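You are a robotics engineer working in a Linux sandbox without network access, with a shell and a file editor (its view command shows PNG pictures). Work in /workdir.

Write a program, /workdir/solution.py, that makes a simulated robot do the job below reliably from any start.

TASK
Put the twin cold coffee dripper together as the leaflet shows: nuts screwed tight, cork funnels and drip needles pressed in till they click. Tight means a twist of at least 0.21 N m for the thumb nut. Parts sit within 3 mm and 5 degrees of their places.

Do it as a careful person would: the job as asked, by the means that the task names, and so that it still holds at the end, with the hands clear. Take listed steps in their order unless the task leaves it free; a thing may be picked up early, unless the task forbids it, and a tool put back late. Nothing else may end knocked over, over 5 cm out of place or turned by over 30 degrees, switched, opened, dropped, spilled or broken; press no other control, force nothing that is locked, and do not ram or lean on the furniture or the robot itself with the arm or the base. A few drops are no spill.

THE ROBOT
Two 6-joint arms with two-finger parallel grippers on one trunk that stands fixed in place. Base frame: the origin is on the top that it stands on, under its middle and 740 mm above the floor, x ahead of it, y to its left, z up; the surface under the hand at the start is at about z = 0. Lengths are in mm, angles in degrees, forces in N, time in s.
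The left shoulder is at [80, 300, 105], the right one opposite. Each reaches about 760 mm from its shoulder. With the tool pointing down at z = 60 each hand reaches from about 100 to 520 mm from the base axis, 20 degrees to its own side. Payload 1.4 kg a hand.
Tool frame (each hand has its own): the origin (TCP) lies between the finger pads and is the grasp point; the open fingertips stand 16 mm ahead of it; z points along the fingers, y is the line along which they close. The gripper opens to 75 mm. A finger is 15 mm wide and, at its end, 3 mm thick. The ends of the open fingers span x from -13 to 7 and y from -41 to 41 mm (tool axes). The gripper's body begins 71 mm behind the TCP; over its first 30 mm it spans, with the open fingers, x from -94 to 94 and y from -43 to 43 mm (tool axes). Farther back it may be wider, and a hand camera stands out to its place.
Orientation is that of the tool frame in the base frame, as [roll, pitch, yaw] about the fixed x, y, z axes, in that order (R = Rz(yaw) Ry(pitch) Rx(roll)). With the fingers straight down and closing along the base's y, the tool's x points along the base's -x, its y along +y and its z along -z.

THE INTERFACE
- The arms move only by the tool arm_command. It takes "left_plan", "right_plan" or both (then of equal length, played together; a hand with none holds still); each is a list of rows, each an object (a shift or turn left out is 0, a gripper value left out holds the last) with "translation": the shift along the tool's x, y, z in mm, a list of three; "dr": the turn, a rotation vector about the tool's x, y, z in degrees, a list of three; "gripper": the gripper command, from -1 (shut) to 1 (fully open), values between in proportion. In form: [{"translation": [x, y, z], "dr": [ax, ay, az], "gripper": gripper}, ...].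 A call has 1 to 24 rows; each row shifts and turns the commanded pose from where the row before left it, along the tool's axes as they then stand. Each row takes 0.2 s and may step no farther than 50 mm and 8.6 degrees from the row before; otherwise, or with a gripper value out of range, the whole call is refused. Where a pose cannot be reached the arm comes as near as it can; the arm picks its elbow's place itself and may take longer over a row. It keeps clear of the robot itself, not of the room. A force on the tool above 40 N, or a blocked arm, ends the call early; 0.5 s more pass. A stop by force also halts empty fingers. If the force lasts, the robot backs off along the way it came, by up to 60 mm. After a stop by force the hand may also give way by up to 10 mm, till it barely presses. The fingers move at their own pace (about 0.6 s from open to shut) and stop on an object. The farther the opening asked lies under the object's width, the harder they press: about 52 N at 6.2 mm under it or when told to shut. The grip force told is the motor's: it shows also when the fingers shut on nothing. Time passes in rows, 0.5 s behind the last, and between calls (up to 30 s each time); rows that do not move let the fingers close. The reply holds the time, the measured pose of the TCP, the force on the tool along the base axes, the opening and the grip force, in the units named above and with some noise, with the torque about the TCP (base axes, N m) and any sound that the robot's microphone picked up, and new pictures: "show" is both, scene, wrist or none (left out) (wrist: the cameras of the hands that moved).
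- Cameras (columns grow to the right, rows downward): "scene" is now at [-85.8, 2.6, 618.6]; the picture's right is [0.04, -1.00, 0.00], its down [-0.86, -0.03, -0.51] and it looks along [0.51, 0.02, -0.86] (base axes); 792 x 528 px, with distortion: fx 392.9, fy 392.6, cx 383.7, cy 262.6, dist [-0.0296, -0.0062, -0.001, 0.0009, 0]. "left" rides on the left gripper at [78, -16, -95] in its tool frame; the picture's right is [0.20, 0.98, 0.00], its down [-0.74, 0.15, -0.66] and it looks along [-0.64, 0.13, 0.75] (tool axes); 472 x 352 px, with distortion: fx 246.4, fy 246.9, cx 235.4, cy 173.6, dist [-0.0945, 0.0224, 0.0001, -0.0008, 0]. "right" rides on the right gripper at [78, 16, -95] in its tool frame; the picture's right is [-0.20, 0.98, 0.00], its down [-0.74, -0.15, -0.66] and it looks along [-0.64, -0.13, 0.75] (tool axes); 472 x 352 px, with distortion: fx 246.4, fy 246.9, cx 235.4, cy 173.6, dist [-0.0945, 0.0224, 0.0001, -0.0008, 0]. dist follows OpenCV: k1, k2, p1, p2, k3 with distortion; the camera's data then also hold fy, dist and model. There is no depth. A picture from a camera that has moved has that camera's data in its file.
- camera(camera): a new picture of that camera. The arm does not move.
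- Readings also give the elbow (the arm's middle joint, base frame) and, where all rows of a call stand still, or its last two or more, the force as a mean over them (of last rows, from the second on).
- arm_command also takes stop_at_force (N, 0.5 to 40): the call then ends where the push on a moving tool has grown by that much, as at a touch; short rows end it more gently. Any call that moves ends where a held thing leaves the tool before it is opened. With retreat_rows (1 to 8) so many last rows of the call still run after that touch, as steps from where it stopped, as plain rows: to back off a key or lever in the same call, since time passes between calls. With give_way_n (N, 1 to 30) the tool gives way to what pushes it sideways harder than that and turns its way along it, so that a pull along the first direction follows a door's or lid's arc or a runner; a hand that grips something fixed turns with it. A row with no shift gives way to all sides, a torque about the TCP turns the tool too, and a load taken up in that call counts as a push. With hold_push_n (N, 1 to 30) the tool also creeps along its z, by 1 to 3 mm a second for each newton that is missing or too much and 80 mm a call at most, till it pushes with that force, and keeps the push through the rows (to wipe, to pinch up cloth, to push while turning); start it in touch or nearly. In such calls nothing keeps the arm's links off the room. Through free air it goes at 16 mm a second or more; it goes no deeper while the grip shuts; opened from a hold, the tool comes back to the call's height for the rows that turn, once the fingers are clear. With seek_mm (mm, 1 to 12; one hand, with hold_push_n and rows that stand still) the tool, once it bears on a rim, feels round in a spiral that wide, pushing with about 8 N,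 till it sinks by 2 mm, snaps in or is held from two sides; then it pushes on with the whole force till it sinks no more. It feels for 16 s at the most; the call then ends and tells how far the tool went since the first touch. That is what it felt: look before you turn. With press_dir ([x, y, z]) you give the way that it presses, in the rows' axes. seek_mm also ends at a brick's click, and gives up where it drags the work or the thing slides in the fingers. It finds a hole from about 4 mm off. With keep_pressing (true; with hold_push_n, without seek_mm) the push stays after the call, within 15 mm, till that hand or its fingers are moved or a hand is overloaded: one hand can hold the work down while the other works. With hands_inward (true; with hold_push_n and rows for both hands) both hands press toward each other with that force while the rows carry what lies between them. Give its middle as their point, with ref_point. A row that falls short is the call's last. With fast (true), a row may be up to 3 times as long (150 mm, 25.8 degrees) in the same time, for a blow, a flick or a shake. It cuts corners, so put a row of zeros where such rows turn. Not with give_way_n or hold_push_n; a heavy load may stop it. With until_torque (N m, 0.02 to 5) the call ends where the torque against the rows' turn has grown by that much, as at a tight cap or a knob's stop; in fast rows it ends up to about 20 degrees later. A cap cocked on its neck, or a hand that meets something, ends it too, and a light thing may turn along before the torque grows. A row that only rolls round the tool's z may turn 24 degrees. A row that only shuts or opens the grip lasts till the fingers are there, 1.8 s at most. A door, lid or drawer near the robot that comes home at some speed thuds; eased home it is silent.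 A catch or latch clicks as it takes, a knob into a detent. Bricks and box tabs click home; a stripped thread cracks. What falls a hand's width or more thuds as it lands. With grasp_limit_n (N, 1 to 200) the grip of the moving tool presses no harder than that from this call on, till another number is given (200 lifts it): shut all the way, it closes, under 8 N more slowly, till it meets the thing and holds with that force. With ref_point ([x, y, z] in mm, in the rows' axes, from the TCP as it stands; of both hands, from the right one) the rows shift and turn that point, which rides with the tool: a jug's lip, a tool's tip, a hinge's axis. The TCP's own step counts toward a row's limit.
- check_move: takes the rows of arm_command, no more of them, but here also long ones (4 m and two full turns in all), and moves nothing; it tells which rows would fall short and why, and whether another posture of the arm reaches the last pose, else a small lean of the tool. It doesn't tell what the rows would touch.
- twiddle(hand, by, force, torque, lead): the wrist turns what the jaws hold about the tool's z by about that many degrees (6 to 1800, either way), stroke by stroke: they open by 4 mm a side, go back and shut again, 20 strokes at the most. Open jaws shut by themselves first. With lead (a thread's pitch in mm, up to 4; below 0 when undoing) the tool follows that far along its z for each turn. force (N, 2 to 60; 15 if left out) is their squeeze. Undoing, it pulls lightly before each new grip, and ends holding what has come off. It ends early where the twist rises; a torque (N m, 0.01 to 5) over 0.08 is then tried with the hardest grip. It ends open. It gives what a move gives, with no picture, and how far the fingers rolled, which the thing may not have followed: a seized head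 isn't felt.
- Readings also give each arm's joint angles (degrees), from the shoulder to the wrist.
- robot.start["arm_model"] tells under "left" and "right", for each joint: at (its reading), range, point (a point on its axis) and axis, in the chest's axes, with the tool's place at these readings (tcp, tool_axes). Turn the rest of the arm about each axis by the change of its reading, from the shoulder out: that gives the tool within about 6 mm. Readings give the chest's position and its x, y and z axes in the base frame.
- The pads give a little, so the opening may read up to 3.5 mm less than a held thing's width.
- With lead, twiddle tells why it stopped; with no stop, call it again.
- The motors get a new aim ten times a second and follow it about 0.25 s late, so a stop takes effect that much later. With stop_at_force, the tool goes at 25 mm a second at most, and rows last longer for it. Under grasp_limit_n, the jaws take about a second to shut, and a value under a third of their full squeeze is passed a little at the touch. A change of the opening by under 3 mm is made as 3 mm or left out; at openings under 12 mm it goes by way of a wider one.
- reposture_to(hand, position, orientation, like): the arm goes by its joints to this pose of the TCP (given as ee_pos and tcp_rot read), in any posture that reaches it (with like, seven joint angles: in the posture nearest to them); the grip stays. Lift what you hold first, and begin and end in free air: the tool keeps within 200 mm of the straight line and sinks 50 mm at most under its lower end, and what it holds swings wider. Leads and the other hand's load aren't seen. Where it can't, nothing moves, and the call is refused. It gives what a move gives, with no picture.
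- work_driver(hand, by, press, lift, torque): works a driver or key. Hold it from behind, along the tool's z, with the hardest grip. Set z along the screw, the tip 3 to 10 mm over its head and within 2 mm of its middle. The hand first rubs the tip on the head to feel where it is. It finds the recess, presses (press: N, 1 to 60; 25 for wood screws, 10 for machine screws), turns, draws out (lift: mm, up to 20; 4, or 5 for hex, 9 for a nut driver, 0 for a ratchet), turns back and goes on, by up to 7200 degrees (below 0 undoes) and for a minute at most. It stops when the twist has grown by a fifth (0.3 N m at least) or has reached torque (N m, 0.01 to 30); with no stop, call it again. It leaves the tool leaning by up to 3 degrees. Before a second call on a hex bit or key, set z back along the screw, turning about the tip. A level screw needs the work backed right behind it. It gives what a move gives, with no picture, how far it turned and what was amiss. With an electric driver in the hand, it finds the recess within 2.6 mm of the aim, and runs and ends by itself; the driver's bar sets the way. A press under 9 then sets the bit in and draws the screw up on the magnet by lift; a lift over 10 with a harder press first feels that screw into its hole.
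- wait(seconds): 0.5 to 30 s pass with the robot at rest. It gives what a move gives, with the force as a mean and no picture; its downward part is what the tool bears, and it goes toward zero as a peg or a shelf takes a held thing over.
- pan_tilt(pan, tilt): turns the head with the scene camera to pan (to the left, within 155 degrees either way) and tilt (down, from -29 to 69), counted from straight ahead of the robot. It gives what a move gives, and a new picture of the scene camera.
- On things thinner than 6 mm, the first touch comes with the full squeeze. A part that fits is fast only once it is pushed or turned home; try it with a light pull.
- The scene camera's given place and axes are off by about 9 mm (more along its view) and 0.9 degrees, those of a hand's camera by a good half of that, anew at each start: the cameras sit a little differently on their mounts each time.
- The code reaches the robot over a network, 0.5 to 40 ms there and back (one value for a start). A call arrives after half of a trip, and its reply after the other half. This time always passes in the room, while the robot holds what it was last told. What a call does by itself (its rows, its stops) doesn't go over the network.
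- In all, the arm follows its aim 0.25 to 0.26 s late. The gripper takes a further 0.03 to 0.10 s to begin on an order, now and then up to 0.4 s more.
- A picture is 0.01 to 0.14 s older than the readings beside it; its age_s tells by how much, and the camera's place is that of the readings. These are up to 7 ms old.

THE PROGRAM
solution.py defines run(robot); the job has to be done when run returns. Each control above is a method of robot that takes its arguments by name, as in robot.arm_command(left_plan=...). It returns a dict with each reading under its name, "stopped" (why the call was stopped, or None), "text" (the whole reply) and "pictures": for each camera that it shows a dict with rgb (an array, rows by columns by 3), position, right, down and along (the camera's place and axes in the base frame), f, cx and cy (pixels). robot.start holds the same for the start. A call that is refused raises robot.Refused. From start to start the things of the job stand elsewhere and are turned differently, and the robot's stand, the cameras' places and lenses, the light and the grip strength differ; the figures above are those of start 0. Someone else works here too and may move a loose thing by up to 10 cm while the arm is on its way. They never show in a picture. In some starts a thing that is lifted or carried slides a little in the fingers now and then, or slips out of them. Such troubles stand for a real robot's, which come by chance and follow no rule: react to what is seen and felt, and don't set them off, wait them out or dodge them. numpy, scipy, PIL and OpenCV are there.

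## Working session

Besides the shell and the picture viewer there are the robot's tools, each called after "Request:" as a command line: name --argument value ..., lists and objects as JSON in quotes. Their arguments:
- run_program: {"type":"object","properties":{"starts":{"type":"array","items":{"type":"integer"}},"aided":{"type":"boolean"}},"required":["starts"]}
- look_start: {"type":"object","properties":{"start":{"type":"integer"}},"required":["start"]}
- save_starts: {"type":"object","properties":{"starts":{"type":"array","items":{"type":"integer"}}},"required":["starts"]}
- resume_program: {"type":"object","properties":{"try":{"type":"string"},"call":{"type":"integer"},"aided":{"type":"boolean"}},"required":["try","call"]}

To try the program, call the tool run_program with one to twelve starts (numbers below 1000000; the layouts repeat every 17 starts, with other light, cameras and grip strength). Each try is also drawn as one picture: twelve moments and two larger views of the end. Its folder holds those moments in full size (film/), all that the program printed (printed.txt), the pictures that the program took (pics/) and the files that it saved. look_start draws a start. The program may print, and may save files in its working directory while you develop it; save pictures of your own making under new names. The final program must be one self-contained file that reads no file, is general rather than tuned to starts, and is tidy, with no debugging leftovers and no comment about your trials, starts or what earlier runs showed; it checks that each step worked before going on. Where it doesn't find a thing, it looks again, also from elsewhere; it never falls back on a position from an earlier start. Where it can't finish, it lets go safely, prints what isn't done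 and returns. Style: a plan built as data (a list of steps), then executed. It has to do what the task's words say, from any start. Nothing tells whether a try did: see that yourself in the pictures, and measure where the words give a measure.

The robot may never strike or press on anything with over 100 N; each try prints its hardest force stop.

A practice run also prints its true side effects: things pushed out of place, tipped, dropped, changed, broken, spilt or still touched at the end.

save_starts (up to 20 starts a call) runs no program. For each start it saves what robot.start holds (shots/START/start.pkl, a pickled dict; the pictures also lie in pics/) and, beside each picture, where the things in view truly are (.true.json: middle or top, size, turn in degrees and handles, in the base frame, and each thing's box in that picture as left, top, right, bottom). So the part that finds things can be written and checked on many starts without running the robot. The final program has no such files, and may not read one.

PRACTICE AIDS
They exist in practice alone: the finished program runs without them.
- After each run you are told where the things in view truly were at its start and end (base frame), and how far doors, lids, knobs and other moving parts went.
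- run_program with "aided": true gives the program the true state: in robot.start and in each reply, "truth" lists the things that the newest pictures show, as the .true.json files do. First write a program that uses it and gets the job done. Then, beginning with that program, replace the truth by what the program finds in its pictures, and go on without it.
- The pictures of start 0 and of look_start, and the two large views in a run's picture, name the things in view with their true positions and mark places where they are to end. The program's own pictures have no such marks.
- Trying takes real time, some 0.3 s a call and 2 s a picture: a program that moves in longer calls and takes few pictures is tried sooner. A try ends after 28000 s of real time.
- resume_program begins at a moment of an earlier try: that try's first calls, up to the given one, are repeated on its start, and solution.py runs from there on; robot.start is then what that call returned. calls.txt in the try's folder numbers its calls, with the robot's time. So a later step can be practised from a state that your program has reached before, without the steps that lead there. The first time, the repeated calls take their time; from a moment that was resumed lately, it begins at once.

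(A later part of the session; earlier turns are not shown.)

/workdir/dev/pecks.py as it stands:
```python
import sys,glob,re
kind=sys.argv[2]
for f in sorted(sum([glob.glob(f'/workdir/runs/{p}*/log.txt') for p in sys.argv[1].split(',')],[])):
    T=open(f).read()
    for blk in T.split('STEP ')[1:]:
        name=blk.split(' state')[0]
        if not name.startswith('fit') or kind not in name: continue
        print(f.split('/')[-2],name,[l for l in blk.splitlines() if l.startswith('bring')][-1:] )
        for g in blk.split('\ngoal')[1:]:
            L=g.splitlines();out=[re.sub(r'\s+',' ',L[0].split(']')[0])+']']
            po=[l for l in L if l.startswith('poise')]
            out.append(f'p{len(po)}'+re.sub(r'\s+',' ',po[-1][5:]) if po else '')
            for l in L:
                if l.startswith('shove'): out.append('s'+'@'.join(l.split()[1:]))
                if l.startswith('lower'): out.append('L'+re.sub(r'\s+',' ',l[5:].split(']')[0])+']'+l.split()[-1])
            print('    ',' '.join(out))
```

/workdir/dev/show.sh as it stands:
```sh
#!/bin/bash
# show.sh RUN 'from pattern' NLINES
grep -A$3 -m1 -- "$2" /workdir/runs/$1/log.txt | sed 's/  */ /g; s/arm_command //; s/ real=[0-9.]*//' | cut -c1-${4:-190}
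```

View /tmp/m.jpg

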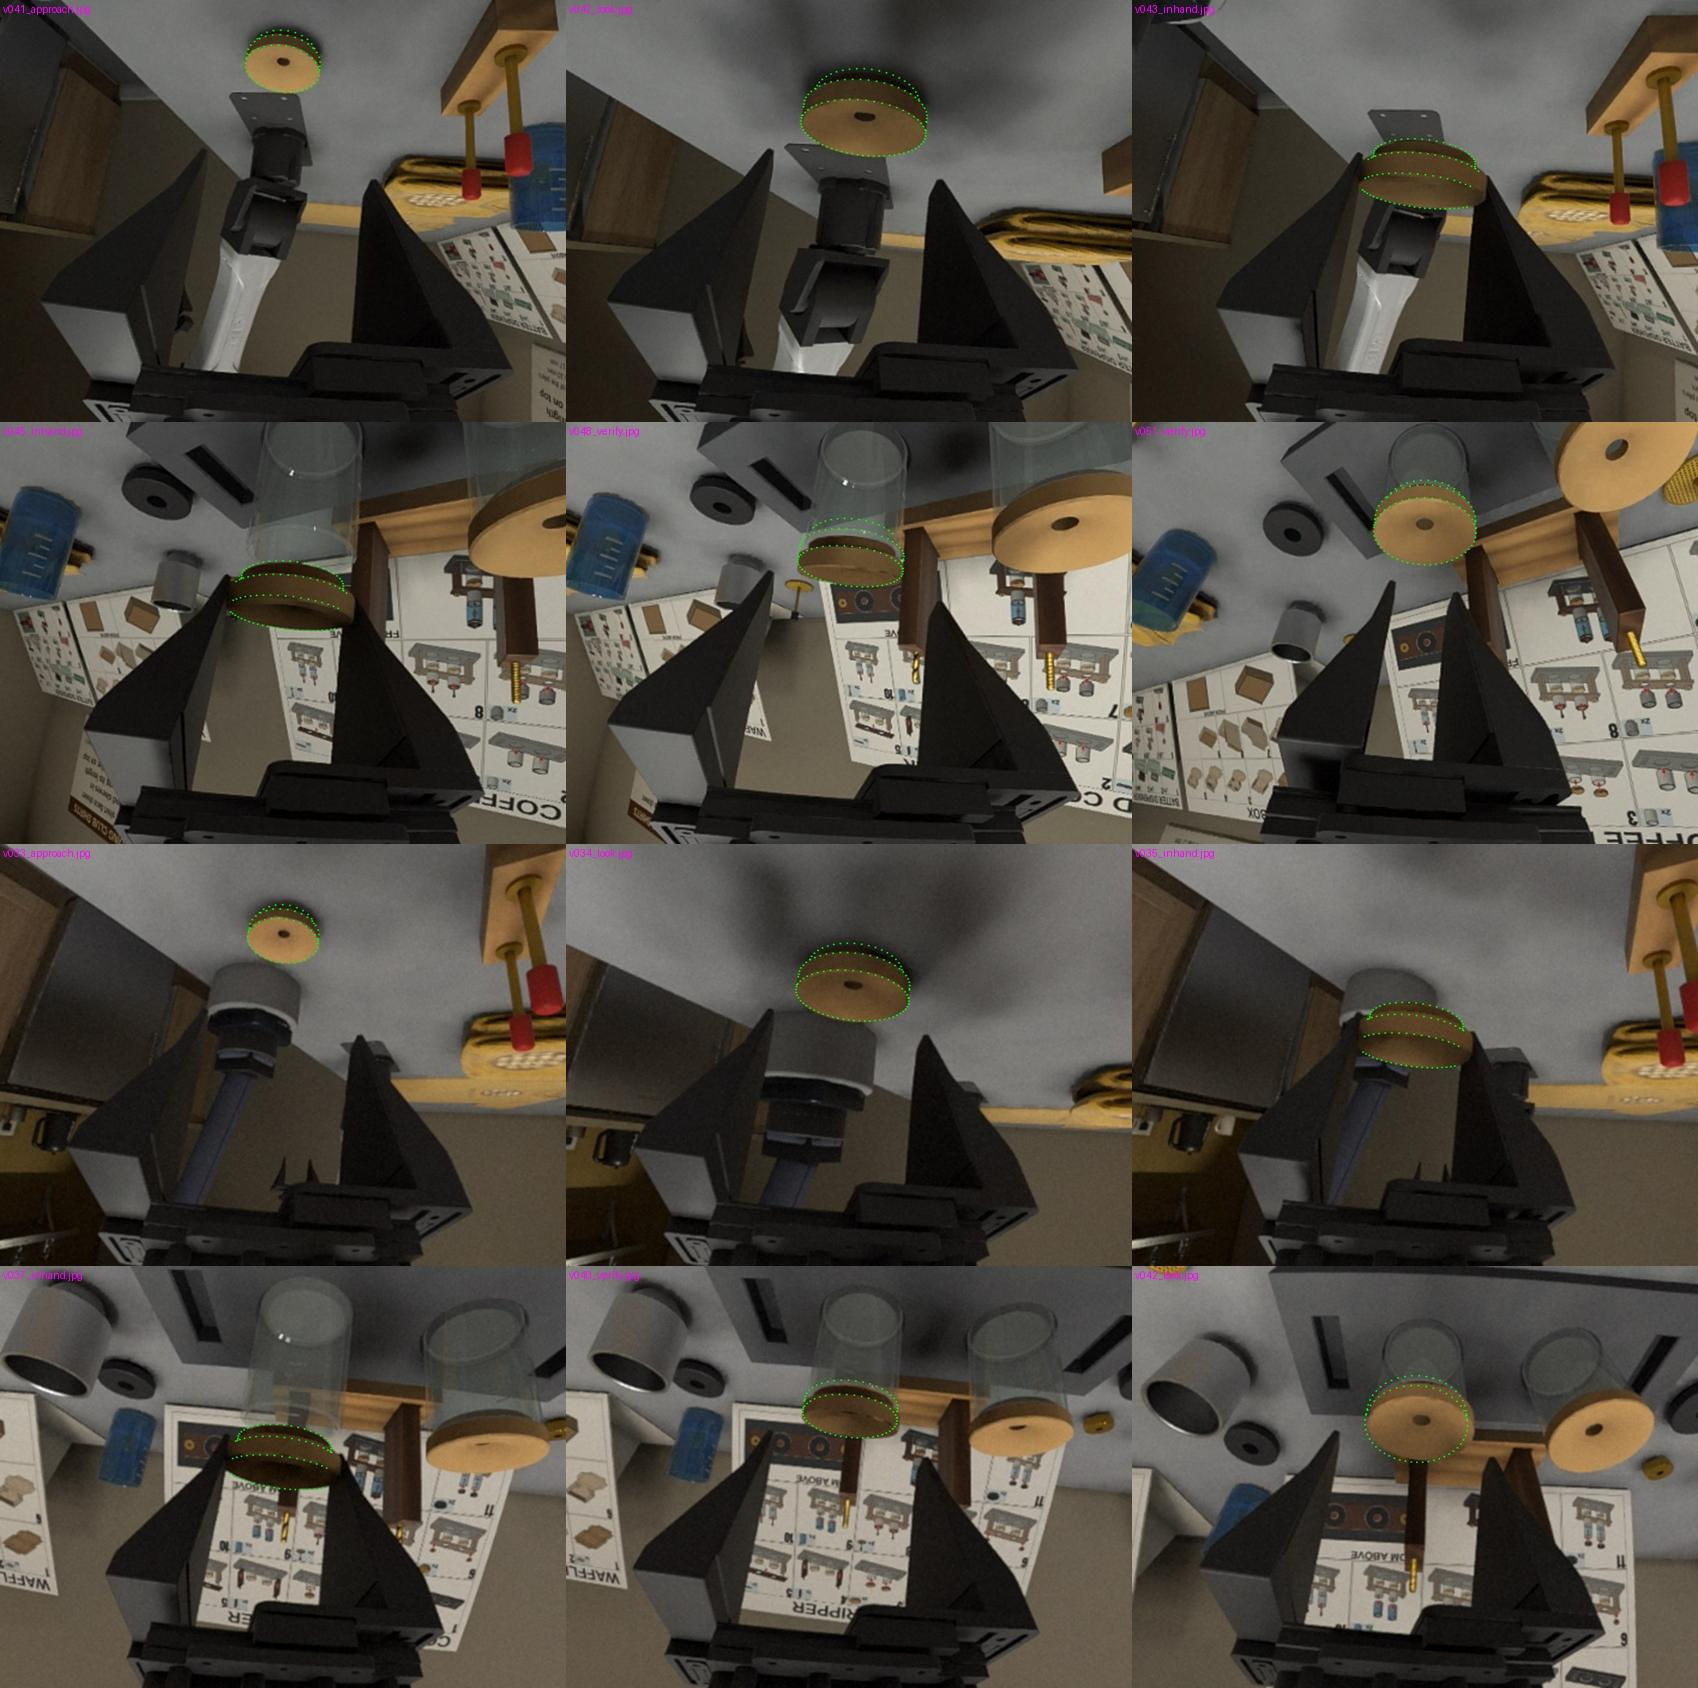

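```bash
cd /workdir; F='^ #.*rows=[0-9]* F=.* w=[0-9.]* $'; dev/show.sh 043_start11 "STEP fit the right nut" 100 | grep -v "$F"; python3 dev/pecks.py 043 nut | grep -B1 -A7 "start10\|start16 fit the right"
```

```text
STEP fit the right nut state_249.pkl sim 540.8 real 1048
take nut [420.42 277.16 -0. ] left 48.43 34.0 50.0
route 2 [-20.79 3.17 103.5 61.46 -32.66 -66.39]
review nut [420.42 277.16 -0. ] [-0.14 3.7 0. ] 0.64
review cup [484.32 255.08 0. ] [0.53 3.65 0. ] 0.61
 pic v083_approach.jpg
review nut [420.28 280.86 -0. ] [-1.51 0.19 0. ] 0.47
pinpoint [ 0.42 0.11 -0.09 0. ]
 pic v084_look.jpg
 truth nut [412.0, 285.0, 8.0] [0.0, 16.0] tilt 0 yaw -70.0 | believed-true [ 7.19 -3.84] -0.1 tilt 0.0
gripped 26.9 [-0.77 -0.02 -0.05 0.14 0.11 0.1 ]
inhand [-0.16 0.22 -0.34 -0.09 -0.51 0.06] 0.53 [-3.52 0.42 3.68 -0.08 -1.69 0.04] 0.56
 truth nut [375.0, 244.0, 104.0] [95.0, 113.0] tilt 2 yaw -70.0 | believed-true [ 7.83 -4.98] 1.0 tilt 1.8
 pic v085_inhand.jpg
bring 29.24 -50.3
route 2 [-55.77 47.88 19.92 78.08 -3.51 -4.04]
inhand [-0.22 0.1 -0.29 -0.07 -0.39 0.05] 0.42 [-4.39 0.17 4.68 -0.13 -1.03 0.09] 0.56
 truth nut [355.0, -129.0, 197.0] [189.0, 206.0] tilt 0 yaw -170.0 | believed-true [ 7.27 -11.09] 0.2 tilt 0.2
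SLID [ 4.32 -4.79 -1.39]
 pic v086_inhand.jpg
inhand [-0.11 0.12 0.21 -0.12 -0.1 0.06] 0.6 [-1.6 0.29 2.18 -0.13 -0.63 0.05] 0.6
 truth nut [361.0, -139.0, 176.0] [168.0, 184.0] tilt 0 yaw -170.0 | believed-true [ 13.05 -14.3 ] -1.8 tilt 0.3
 pic v087_inhand.jpg
locate [ 2.46 0.75 1.22 -0.07 0.09 0.18] 0.83 {('shelf', 0.0): array([-0.74, -0.21])}
 pic v088_seat.jpg
goal [0. 0. 0.] [ 2.14 0.73 1.22 -0.07 0.09 0.3 ]
poise [-0.87 -2.38 -7.8 ]
poise [-0.85 1.44 -5.08]
poise [-0.64 -0.03 3.66]
poise [-0.22 -0.64 -5.09]
poise [ 1.11 -0.7 3.53]
shove 3.0 13.84
lower [-4.82 6.67 9.22 1.34 0.93 0.02] 10 12.5
lower [-0.3 2.25 4.75 -0.18 -0.01 0.14] 4 9
locate [-0.58 -0.27 1.57 0.04 0.12 0.16] 0.91 {('leg', -115.0): array([-0.52, -0.19])}
 pic v089_seat.jpg
VERIFY fit the right nut [ -5.92 -2.37 -11.02 4.56 -2.75 0. ] 0.4 0.48
 pic v090_verify.jpg
 truth nut [361.0, -131.0, 144.0] [136.0, 152.0] tilt 0 yaw -170.0 | believed-true [ 14.28 -22.18] 6.0 tilt 0.0
STEP tighten the right nut state_268.pkl sim 580.5 real 1106
stroke right 66.05 28.0 90.0 130.0
route 2 [135. 20. 55. 75. 0. 0.]
route 2 [ 16.81 4.35 84.09 76.33 -25.89 -72.81]
locate [-1.05 1.69 -0.01 -0.34 0.33 0.27] 0.84 {('leg', -115.0): array([-0.4 , 0.27]), ('shelf', 0.0): array([-0.25, -0.95])}
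 pic v091_seat.jpg
TROUBLE tighten the right nut the fingers lost the nut
STEP tighten the right nut state_280.pkl sim 616.3 real 1152
stroke right 72.14 28.0 90.0 130.0
route 1 [ 16.81 4.33 84.2 76.24 -25.89 -72.81]
locate [-1.08 2.1 -0.21 -0.28 0.46 0.13] 0.84 {('leg', -115.0): array([-0.6 , 0.76]), ('shelf', 0.0): array([-0.52, -1.09])}
 pic v092_seat.jpg
TROUBLE tighten the right nut the fingers lost the nut
STEP tighten the right nut state_289.pkl sim 636.7 real 1190
stroke right 72.23 28.0 90.0 130.0
route 1 [ 16.81 4.3 84.31 76.16 -25.89 -72.8 ]
locate [-1.12 1.97 0.02 -0.31 0.47 0.13] 0.82 {('leg', -115.0): array([-0.54, 0.98]), ('shelf', 0.0): array([-0.62, -1.18])}
 pic v093_seat.jpg
043_start10 fit the left nut ['bring 29.35 -29.8']
      [0. 0. 0.] p2 [ 0.41 -0.37 1.12] L [-1.05 0.4 7.5 0.31 0.7 0.06]12.5 L [-1.45 0.56 6.68 0.05 0.05 0.09]9
043_start10 fit the right nut ['bring 29.14 40.21']
      [0. 0. 0.] p2 [-0.77 -0.08 1.68] s3.0@12.52 L [ 0.14 -0.41 10.19 -0.06 -0.07 0. ]12.5 s3.0@10.5 L [ 0.9 0.37 9.31 0.62 -0.42 0.19]9
      [-1.03 0.54 0. ] p3 [ 0.17 -0.22 1.47] s3.0@13.65 L [ 0.62 0.85 11.9 0.36 -0.51 0.02]12.5 s3.0@10.78 L [ 1.21 0.96 9.77 0.66 -0.78 0.09]9
      [ 0.17 -1.13 0. ] p4 [-0.08 -0.1 0.65] s3.0@13.96 L [-0.21 1.63 12.73 0.38 -0.39 0.3 ]12.5
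      [1.48 1.1 0. ] p1 [ 0.25 -0.42 2.61] s3.0@13.74 L [-0.11 -0.04 12.89 0.28 -0.15 -0.16]12.5
      [-2.76 -0.28 0. ] p1 [-0.64 -0.33 -3.47] s3.0@13.94 L [ 0.63 1.65 13.11 0.5 -0.35 0.08]12.5
      [ 2.64 -0.96 0. ] p1 [-0.48 0.19 2.07] s3.0@13.69 L [-0.59 0.46 10.92 0.15 -0.12 0.06]12.5 L [ 1.15 1.1 6.38 0.43 -0.28 0.12]9
043_start11 fit the left nut ['bring 29.42 49.7']
--
      [0. 0. 0.] p2 [-0.65 -0.25 0.61] L [-1.27 -0.3 9.79 -0.01 0.59 0.16]12.5 L [-1.16 -0.61 6.42 -0.07 0.24 0.09]9
043_start16 fit the right nut ['bring 29.36 59.83']
      [0. 0. 0.] p4 [ 0.26 -0.36 -2.65] s3.0@16.53 L [-0.53 -0.65 14.75 0.22 -0.27 0.03]12.5
      [-1.03 0.54 0. ] p2 [-0.62 0.3 1.11] s3.0@16.14 L [-0.19 1.43 14.59 0.67 -0.62 0.11]12.5
      [ 0.17 -1.13 0. ] p2 [-0.59 -0.05 3.17] L [ 1.77 3.79 9.69 0.63 -0.43 0.02]12.5 L [ 1.12 2.88 5.96 0.79 -0.53 0.02]9
043_start2 fit the left nut ['bring 29.38 -20.06']
      [0. 0. 0.] p2 [0.37 0.22 0.81] L [-0.26 0.34 8.83 0.27 0.29 0.03]12.5 L [-0.19 -0.17 5.96 0.08 0.04 -0.01]9
043_start2 fit the right nut ['bring 29.28 -50.06']
      [0. 0. 0.] p3 [0.64 0.33 1.25] L [0.51 0.42 8.98 0.32 0.14 0.16]12.5 L [-0.55 0.27 5.83 0.03 0.02 0.02]9
```

```bash
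cd /workdir; python3 dev/rel.py 043 v | grep "leg\|nut\|shelf\|lid"; python3 dev/pecks.py 043_start9,043_start13,043_start15,043_start11 leg | cut -c1-170 | head -100
```

```text
  leg      0 [ 4.9 -1.5 -0.6] [ 1.4 -1.0  0.4] [-3.4  0.5  1.0] 1.0 1
  leg     10 [-0.6  2.5 -0.3] [-1.6  3.6  0.7] [-1.0  1.1  1.0] 1.0 1
  leg     10 [ 4.1 -2.1 -0.3] [ 0.7 -1.8  0.7] [-3.5  0.3  1.0] 1.0 1
  leg     11 [ 1.2 -0.1  2.3] [-1.1 -0.2  0.2] [-2.3 -0.1 -2.1] 0.0 1
  leg     11 [ 0.8 -0.8  3.9] [-1.0 -0.7 -0.1] [-1.8  0.1 -4.0] 0.0 4
  leg     13 [ 1.9  1.3  4.8] [-1.6 -0.1 -0.2] [-3.5 -1.4 -5.0] 3.0 8
  leg     13 [ 1.0  1.7  0.1] [-1.9  1.5  0.6] [-2.9 -0.2  0.5] 1.0 1
  leg     14 [ 1.9  0.7 -1.5] [-2.1  0.3 -0.2] [-3.9 -0.4  1.2] 0.0 1
  leg     14 [ 0.7  1.8 -0.4] [-1.4  1.8  0.7] [-2.1  0.0  1.1] 1.0 1
  leg     15 [ 0.3  1.0 -1.4] [-1.2  0.7 -0.6] [-1.5 -0.3  0.8] 1.0 1
  leg     15 [ 2.6 -0.2  9.4] [-0.5  0.5  0.6] [-3.1  0.7 -8.8] 1.0 6
  leg     16 [ 1.6 -0.9 -1.7] [-2.5 -1.6 -0.4] [-4.1 -0.7  1.3] 0.0 2
  leg     16 [ 0.4  1.9 -0.1] [-1.2  1.7  0.8] [-1.6 -0.3  0.9] 0.0 1
  leg      2 [ 2.4  0.4 -1.8] [-0.8  0.1  0.2] [-3.2 -0.3  2.0] 0.0 1
  leg      2 [ 3.5  0.7 -0.8] [ 0.7  0.1  0.8] [-2.8 -0.7  1.6] 0.0 1
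  leg      8 [ 2.1  0.7 -1.2] [ 0.9  0.7  0.6] [-1.2  0.0  1.8] 1.0 1
  leg      8 [ 1.6 -0.6  0.0] [ 1.0 -0.3  0.5] [-0.6  0.3  0.5] 0.0 1
  leg      9 [ 0.6 -0.5 -2.0] [-2.4 -0.6 -0.3] [-3.0 -0.1  1.7] 0.0 1
  leg      9 [ 3.2  2.2  3.8] [-1.4  2.2  0.2] [-4.6  0.0 -3.6] 2.0 8
leg    n=19 mean [ 1.8  0.4  0.6 -0.8  0.4  0.3 -2.6 -0.1 -0.4] sd [ 1.4  1.3  2.9  1.2  1.3  0.4  1.1  0.5  2.8]
  shelf   10 [ 1.2  1.0  1.3] [ 0.0  0.0  0.0] [-1.2 -1.0 -1.3] 0.0 1
  shelf   11 [ 1.2  2.5  0.6] [-0.2  2.8 -9.3] [-1.4  0.3 -9.9] 0.0 2
  shelf   13 [-1.1 -0.3  1.6] [ 1.5 -0.3 -1.4] [ 2.6 -0.1 -3.0] 1.0 1
  shelf   15 [ 0.6 -0.9  1.1] [ 2.6 -1.3 -1.5] [ 2.0 -0.4 -2.6] 0.0 1
  shelf   16 [ 1.3  0.2  0.7] [ 2.4 -0.4 -1.5] [ 1.1 -0.6 -2.2] 1.0 1
  shelf    2 [ 1.0 -1.1 -0.4] [ 3.1 -4.3 -1.2] [ 2.0 -3.2 -0.8] 0.0 2
  shelf    8 [ 0.6 -0.9  0.8] [ 2.7 -3.6 -0.4] [ 2.1 -2.7 -1.2] 0.0 1
  shelf    9 [ 0.3  0.2  1.5] [ 2.1  0.3 -1.7] [ 1.8  0.0 -3.2] 2.0 1
shelf  n= 8 mean [ 0.6  0.1  0.9  1.8 -0.9 -2.1  1.1 -1.0 -3.0] sd [ 0.7  1.1  0.6  1.2  2.1  2.8  1.4  1.2  2.7]
  nut     10 [ 4.5  0.6  7.5] [ 2.1  0.2  1.1] [-2.3 -0.4 -6.4] 11.0 6
  nut     11 [ 9.3  1.6 -1.8] [ 0.8  2.1  1.2] [-8.5  0.5  3.0] 0.0 1
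  nut     13 [ 0.2 -0.0 -0.8] [ 0.3  0.7  0.6] [ 0.1  0.7  1.4] 0.0 1
  nut     15 [-3.7 -1.2 -1.0] [ 0.8 -0.9 -1.2] [ 4.5  0.3 -0.2] 1.0 2
  nut     16 [-1.5 -0.3  0.6] [-0.3  0.3  0.1] [ 1.1  0.6 -0.5] 0.0 1
  nut      2 [ 0.8 -1.6  1.0] [ 1.0 -1.6  1.2] [ 0.2 -0.0  0.2] 1.0 1
  nut      8 [-1.9 -1.7  0.5] [ 1.0 -2.1 -1.5] [ 2.9 -0.4 -2.0] 0.0 2
  nut      9 [-1.2  1.6 -0.0] [ 0.9  1.4 -0.6] [ 2.0 -0.2 -0.6] 0.0 1
nut    n= 8 mean [ 0.8 -0.1  0.8  0.8  0.0  0.1 -0.0  0.1 -0.6] sd [ 3.9  1.2  2.7  0.6  1.4  1.0  3.7  0.4  2.6]
  lid     13 [ 3.4  0.7 -0.0] [ 0.3 -0.2 -0.1] [-3.1 -0.9 -0.1] 1.0 2
  lid     13 [-0.7  2.4  0.7] [ 1.7  1.8  0.0] [ 2.4 -0.5 -0.7] 0.0 2
  lid     15 [ 1.7  1.1  0.6] [ 1.1  1.9 -0.4] [-0.6  0.8 -1.0] 1.0 2
  lid     15 [ 2.6  1.5  0.5] [ 1.8  1.9 -0.2] [-0.8  0.5 -0.6] 1.0 2
  lid      2 [ 2.5  0.9  0.5] [ 2.4  1.5 -0.6] [-0.1  0.6 -1.1] 1.0 2
  lid      2 [ 3.2  0.2  0.9] [-0.2 -0.4  0.4] [-3.4 -0.6 -0.5] 1.0 2
  lid      8 [ 1.6  2.4  0.1] [ 1.3  2.2 -0.2] [-0.3 -0.2 -0.3] 1.0 2
  lid      8 [-0.3  2.2  0.9] [ 1.5  3.2  0.2] [ 1.8  1.0 -0.7] 0.0 2
lid    n= 8 mean [ 1.8  1.4  0.5  1.2  1.5 -0.1 -0.5  0.1 -0.6] sd [ 1.4  0.8  0.3  0.8  1.1  0.3  1.9  0.7  0.3]
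043_start11 fit the left leg ['bring 25.98 -0.3']
      [0. 0. 0.] p5 [ 0.16 -0.8 -0.9 ] L [-0.03 -0.56 10.82 -0.17 0.19 0.14]12.5 L [-0.3 0.2 2.05 0.24 -0.09 0.13]3.0
043_start11 fit the right leg ['bring 27.43 -0.3']
      [0. 0. 0.] p2 [-0.36 -0.38 0.44] s6@17.01 L [-1.91 -0.61 3.9 -0.52 1.01 -0.04]12.5 s6@4.37 L [-0.79 0.51 3.84 0.18 -0.17 0.32]3.0
      [-1.03 0.54 0. ] p3 [-0.67 0.36 -2.67] L [ 0.46 0.3 10.06 -0.11 -0.1 -0.24]12.5 s6@3.74 L [-0.46 -0.09 3.32 -0.11 -0.31 0.06]3.0
      [ 0.17 -1.13 0. ] p2 [-0.48 0.43 -1.81] L [-0.2 0.21 9.2 0.22 0. -0.07]12.5 s6@3.93 L [-1.24 0.95 3.25 0.3 -0.2 0.29]3.0
      [1.48 1.1 0. ] p1 [-0.4 0.02 2.64] L [-1.19 -0.57 10.25 0.06 0.39 0.12]12.5 s6@3.55 L [-1.95 -0.43 2.95 0.23 0.1 0.33]3.0
043_start13 fit the left leg ['bring 26.96 -1.41']
      [0. 0. 0.] p2 [-0.48 -0.15 -0.42] s6@18.8 L [ 0.73 1.43 17.83 0.41 -0.86 0.09]12.5
      [-1.03 0.54 0. ] p1 [-0.09 -0.1 0.72] s6@18.47 L [-0.16 1.78 17.7 0.45 -0.57 0.24]12.5
      [ 0.17 -1.13 0. ] p2 [-0.4 0.54 0.01] s6@18.36 L [ 0.36 2.71 17.29 0.34 -0.33 0.49]12.5
      [1.48 1.1 0. ] p1 [-0.71 0.17 -0.46] s6@18.28 L [-0.22 1.91 17.31 0.43 -0.28 0.49]12.5
      [-2.76 -0.28 0. ] p5 [-1.16 -1.88 0.41] s6@20.46 L [-2.88 -0.97 19.01 0.15 -0.68 0.22]12.5
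      [ 2.64 -0.96 0. ] p4 [-0.11 0.28 0.59] s6@17.12 L [ 1.66 2.16 15.97 0.63 -0.45 0.38]12.5
      [-0.89 1.89 0. ] p2 [-0.46 0.34 -1.22] s6@18.31 L [-0.49 1.34 17.42 0.37 -0.54 0.1 ]12.5
      [-1.71 -1.88 0. ] p3 [-0.47 -0.55 0.16] s6@20.1 L [-1.57 0.16 19.37 0.24 -0.84 0.36]12.5
043_start13 fit the left leg ['bring 26.96 -1.41']
      [0. 0. 0.] p3 [-0.17 0.02 -0.47] s6@18.46 L [ 0.74 1.33 17.59 0.56 -0.42 0.3 ]12.5
      [-1.03 0.54 0. ] p1 [-0.76 0.45 -0.36] s6@18.36 L [ 1.02 1.81 17.5 0.57 -0.67 0.35]12.5
      [ 0.17 -1.13 0. ] p5 [ 2.24 -0.27 0.38] s6@20.43 L [ 0.78 -0.2 19.45 0.35 -0.74 0.02]12.5
      [1.48 1.1 0. ] p2 [ 0.86 -0.13 0.08] s6@20.1 L [-0.56 0.05 18.9 0.21 -0.92 0.15]12.5
      [-2.76 -0.28 0. ] p5 [-2.46 -0.77 0. ] s6@20.04 L [-3.31 0.11 19.03 0.06 -0.29 0.32]12.5
      [ 2.64 -0.96 0. ] p3 [-0.26 0.72 0.26] s6@18.22 L [-0.22 1.72 17.26 0.68 -0.21 0.3 ]12.5
      [-0.89 1.89 0. ] p1 [-0.72 0.5 -2.38] s6@17.86 L [-1.46 0.43 17.29 0.45 0.19 0.45]12.5
      [-1.71 -1.88 0. ] p5 [ 1.2 -0.28 -0.36] s6@18.75 L [ 1.77 1.43 18.22 0.56 -1.19 0.25]12.5
043_start13 fit the left leg ['bring 26.96 -1.41']
      [0. 0. 0.] p4 [-0.26 0.81 -0.53] s6@18.31 L [ 0.92 1.48 17.63 0.47 -0.7 0.26]12.5
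      [-1.03 0.54 0. ] p1 [-0.12 0.38 -0.89] s6@18.15 L [ 0.96 1.95 17.2 0.65 -0.35 0.29]12.5
      [ 0.17 -1.13 0. ] p5 [ 0.25 -0.9 0.29] s6@20.1 L [-1.16 -0.25 19.2 0.09 -0.9 0.09]12.5
      [1.48 1.1 0. ] p2 [ 0.3 -0.75 0.21] s6@20.45 L [-0.71 -0.63 19.24 -0.15 -0.73 -0.02]12.5
      [-2.76 -0.28 0. ] p4 [-0.63 0.24 -0.26] s6@18.87 L [ 0.82 1.45 18.01 0.41 -0.91 -0.05]12.5
      [ 2.64 -0.96 0. ] p2 [ 0.61 0.17 -0.08] s6@17.07 L [ 2.11 2.29 16.02 0.35 -0.56 0.53]12.5
      [-0.89 1.89 0. ] p5 [-1.16 -0.68 -0.12] s6@18.08 L [ 0.77 0.53 17.39 0.45 -0.93 -0.02]12.5
      [-1.71 -1.88 0. ] p1 [-0.16 -0.24 0.37] s6@20.41 L [-1.05 -0.06 19.31 0.16 -0.72 -0.08]12.5
043_start13 fit the left leg ['bring 26.96 -1.41']
      [0. 0. 0.] p2 [-0.38 0.24 -0.22] s6@18.23 L [-0.11 1.63 17.56 0.65 -0.6 0.08]12.5
      [-1.03 0.54 0. ] p3 [-0.06 -0.64 0.49] s6@20.13 L [-0.99 -0.9 19.13 -0.21 -0.56 -0.01]12.5
      [ 0.17 -1.13 0. ] p3 [ 0.54 -0.55 0.34] s6@20.37 L [-0.55 -0.3 19.38 0.17 -0.69 0.24]12.5
      [1.48 1.1 0. ] p2 [ 0.51 -0.73 -0.48] s6@17.66 L [ 1.12 1.95 16.59 0.36 -0.25 -0.03]12.5
      [-2.76 -0.28 0. ] p4 [-0.05 0.23 -0.41] s6@18.5 L [ 1.26 1.97 17.66 0.59 -1.05 0.14]12.5
      [ 2.64 -0.96 0. ] p5 [ 1.44 -0.49 0.09] s6@19.9 L [-0.24 -0.26 19.12 0.36 -0.86 0.09]12.5
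      [-0.89 1.89 0. ] p2 [-0.6 0.59 -2.8 ] s6@17.83 L [-1.7 0.96 17.13 0.36 -0.43 0.18]12.5
      [-1.71 -1.88 0. ] p3 [-0.16 0.51 0.25] s6@18.31 L [ 0.8 2.93 17.54 0.55 -0.64 0.33]12.5
043_start13 fit the left leg ['bring 26.96 -1.41']
      [0. 0. 0.] p2 [-0.18 -0.26 -0.01] s6@18.39 L [ 0.6 1.66 17.43 0.57 -0.85 0.15]12.5
      [-1.03 0.54 0. ] p1 [ 0.38 0.57 -0.91] s6@17.85 L [ 0.85 1.83 16.88 0.38 -0.52 0.33]12.5
      [ 0.17 -1.13 0. ] p2 [-0.77 0.43 0.44] s6@18.04 L [ 1.47 2.09 17.08 0.54 -0.71 0.11]12.5
      [1.48 1.1 0. ] p4 [ 0.35 -0.37 0.07] s6@17.59 L [ 1.7 1.48 16.83 0.4 -0.79 0.21]12.5
      [-2.76 -0.28 0. ] p5 [ 0.26 -0.58 -0.79] s6@18.33 L [ 0.91 1.57 17.48 0.46 -0.85 0.28]12.5
      [ 2.64 -0.96 0. ] p2 [0.82 0.03 3.16] s6@23.23 L [-0.13 -0.31 22.33 0. -0.93 0.1 ]12.5
      [-0.89 1.89 0. ] p5 [ 3.71 -0.78 2.64] s6@21.49 L [ 3.31 0.61 20.79 0.37 -1.49 0.06]12.5
      [-1.71 -1.88 0. ] p5 [0.84 2.27 0.95] s6@21.39 L [ 0.93 1.55 20.24 0.67 -1. 0.11]12.5
043_start13 fit the left leg ['bring 26.96 -1.41']
      [0. 0. 0.] p5 [0.14 1.17 0.43] s6@20.54 L [ 1.69 1.38 19.49 0.5 -0.88 0.14]12.5
      [-1.03 0.54 0. ] p5 [-6.26 0.95 0.08] s6@20.34 L [-7.63 1.86 19.7 0.3 0.24 0.29]12.5
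      [ 0.17 -1.13 0. ] p5 [ 0.41 -0.15 1.15] s6@16.36 L [-1.82 -0.11 15.39 0.06 0.09 -0.03]12.5
      [1.48 1.1 0. ] p1 [ 0.16 -0.61 1.29] s6@13.97 L [-1.31 -0.35 6.39 0.01 0.62 -0.02]12.5 L [0.36 0.77 0.52 0. 0.32 0.19]3.0
043_start13 fit the right leg ['bring 27.56 0.45']
      [0. 0. 0.] p2 [-0.19 0.28 -1.26] L [ 0.2 -0.01 9.83 0.11 0.03 -0.17]12.5 L [-0.12 0.08 -1.18 0.03 -0.07 -0.12]3.0
043_start15 fit the left leg ['bring 28.43 0.14']
      [0. 0. 0.] p2 [0.68 0.08 0.76] L [ 0.51 0.18 10.86 0.07 0.05 0.16]12.5 L [ 0.08 0.3 -0.74 0.07 0.05 0.16]3.0
043_start15 fit the right leg ['bring 26.68 0.14']
      [0. 0. 0.] p1 [-0.36 0.57 2.34] s6@13.13 L [-1.71 -0.37 8.07 0.12 0.66 -0.08]12.5 s6@8.55 L [ 0.84 -0.86 7.48 -0.43 -0.31 -0.09]3.0
      [-1.03 0.54 0. ] p5 [ 2.2 -1.24 -1.45] L [ 1.98 -1.34 11.63 -0.08 -0.52 0.05]12.5 s6@8.03 L [-0.09 0.01 6.92 -0.16 -0.41 0.1 ]3.0
      [ 0.17 -1.13 0. ] p5 [-1. 0.99 2.54] s6@18.98 L [12.68 -0.15 17.43 -0.07 -2.47 0.26]12.5
      [1.48 1.1 0. ] p5 [ 1.52 -1.15 -0.75] s6@14.72 L [ 0.99 0.1 12.81 0.12 -0.36 -0.07]12.5
      [-2.76 -0.28 0. ] p4 [-0.65 -0.5 -0.24] s6@14.9 L [-1.95 1.21 14.1 -0.34 0.04 -0.06]12.5
      [ 2.64 -0.96 0. ] p3 [-0.5 0.53 0.49] s6@12.57 L [-0.99 0.78 0.15 0.84 0.67 0.24]12.5 L [ 1.45 0.66 0.14 0.28 -0.21 0.3 ]3.0
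043_start9 fit the left leg ['bring 28.01 0.05']
      [0. 0. 0.] p2 [-0.77 0.01 -0.17] L [ 1.46 0.06 11.04 0.11 -0.12 0.11]12.5 L [ 0.44 0.13 -0.46 0.2 -0.22 0.16]3.0
043_start9 fit the right leg ['bring 27.56 0.05']
      [0. 0. 0.] p2 [-0.31 0.25 0.53] s6@17.73 L [-1.13 -0.49 16.96 -0.22 -0.19 -0.29]12.5
      [-1.03 0.54 0. ] p1 [-0.26 -0.54 0.22] s6@17.61 L [-1.62 -0.38 16.63 -0.39 -0.01 -0.37]12.5
      [ 0.17 -1.13 0. ] p1 [0.2 0.23 1.71] s6@17.4 L [-0.94 0.29 16.51 -0.29 -0.29 -0.22]12.5
      [1.48 1.1 0. ] p2 [ 0.06 -0.02 0.31] s6@17.2 L [-2.32 -0.44 16.62 -0.36 -0.24 -0.53]12.5
      [-2.76 -0.28 0. ] p1 [-0.03 -0.33 -3.04] s6@17.78 L [-0.3 0.3 16.67 -0.32 -0.26 -0.36]12.5
      [ 2.64 -0.96 0. ] p1 [-0.3 -0.14 1.17] s6@17.42 L [-1.04 0.94 16.41 -0.04 0.05 -0.12]12.5
      [-0.89 1.89 0. ] p1 [ 0.6 -0.66 -3.03] s6@17.61 L [-0.41 -0.62 16.81 -0.24 -0.29 -0.08]12.5
      [-1.71 -1.88 0. ] p1 [ 0.46 -0.03 2.84] s6@17.84 L [-0.65 1.37 16.63 -0.28 -0.14 0.02]12.5
043_start9 fit the right leg ['bring 27.56 0.05']
      [0. 0. 0.] p2 [-0.51 0.01 0.51] s6@17.58 L [-2.12 0.25 16.66 -0.26 -0.27 -0.16]12.5
      [-1.03 0.54 0. ] p2 [-0.67 0.08 0.98] s6@17.66 L [-1.01 -0.46 16.36 -0.12 -0.18 -0.12]12.5
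      [ 0.17 -1.13 0. ] p4 [-0.13 -0.48 -0.48] s6@17.5 L [-0.64 0.34 16.28 -0.17 -0.18 -0.05]12.5
      [1.48 1.1 0. ] p2 [-0.31 0.03 -0.11] s6@16.96 L [-0.99 -0.3 16.09 -0.38 -0.09 -0.12]12.5
      [-2.76 -0.28 0. ] p1 [ 0.3 -0.76 -2.73] s6@17.71 L [-0.09 -0.6 16.82 -0.39 -0.33 -0.31]12.5
      [ 2.64 -0.96 0. ] p1 [ 0.59 -0.39 1.32] s6@17.29 L [-2.12 0.01 16.09 -0.12 0.23 -0.2 ]12.5
      [-0.89 1.89 0. ] p3 [-0.6 0.15 -0.85] s6@17.59 L [ 0.09 -0.85 16.47 -0.4 -0.45 -0.11]12.5
      [-1.71 -1.88 0. ] p2 [-0.77 0.26 0.9 ] s6@17.04 L [-1. -0.13 16.34 0.02 -0.17 -0.27]12.5
043_start9 fit the right leg ['bring 27.56 0.05']
      [0. 0. 0.] p2 [ 0.18 0.63 -0.04] s6@17.12 L [-1.36 -0.1 16.49 -0.17 -0.07 -0.36]12.5
      [-1.03 0.54 0. ] p1 [-0.24 -0.2 1.75] s6@17.36 L [ 0.16 -0.32 16.55 -0.41 -0.27 -0.13]12.5
      [ 0.17 -1.13 0. ] p1 [0.21 0.27 1.61] s6@17.0 L [-1.49 0.29 15.98 -0.28 -0.03 -0.33]12.5
      [1.48 1.1 0. ] p1 [-0.21 -0.51 1.65] s6@17.53 L [-0.78 0.3 16.43 -0.18 -0.19 -0.01]12.5
      [-2.76 -0.28 0. ] p3 [ 0.38 0.01 -0.96] s6@17.6 L [-0.89 -0.23 16.9 -0.2 -0.36 0. ]12.5
      [ 2.64 -0.96 0. ] p2 [0.09 0.12 1.24] s6@17.46 L [ 0.69 1.03 15.29 0.23 -0.58 0.1 ]12.5
      [-0.89 1.89 0. ] p4 [ 0.53 -0.39 0.91] s6@17.28 L [-0.46 -1.96 16.39 -0.59 -0.52 -0.27]12.5
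      [-1.71 -1.88 0. ] p2 [0.34 0.13 1.63] s6@17.13 L [-1.44 0.54 16.22 -0.22 -0.34 -0.07]12.5
043_start9 fit the right leg ['bring 27.56 0.05']
      [0. 0. 0.] p3 [ 0.48 -0.42 -0.53] s6@17.66 L [-1.2 -0.08 16.67 -0.11 -0.2 -0.25]12.5
      [-1.03 0.54 0. ] p1 [ 0.14 -0. 1.46] s6@17.56 L [-1. -0.07 16.36 -0.04 -0.13 -0.11]12.5
```

```bash
cd /workdir && wc -l src/*.py
```

```text
   142 src/a_geometry.py
   159 src/b_shapes.py
   244 src/c_vision.py
   392 src/d_arm.py
   110 src/e_finding.py
   238 src/f_survey.py
   131 src/g_grasping.py
   102 src/h_plan.py
   139 src/i_workplace.py
   459 src/j_job.py
    13 src/z_main.py
  2129 total
```

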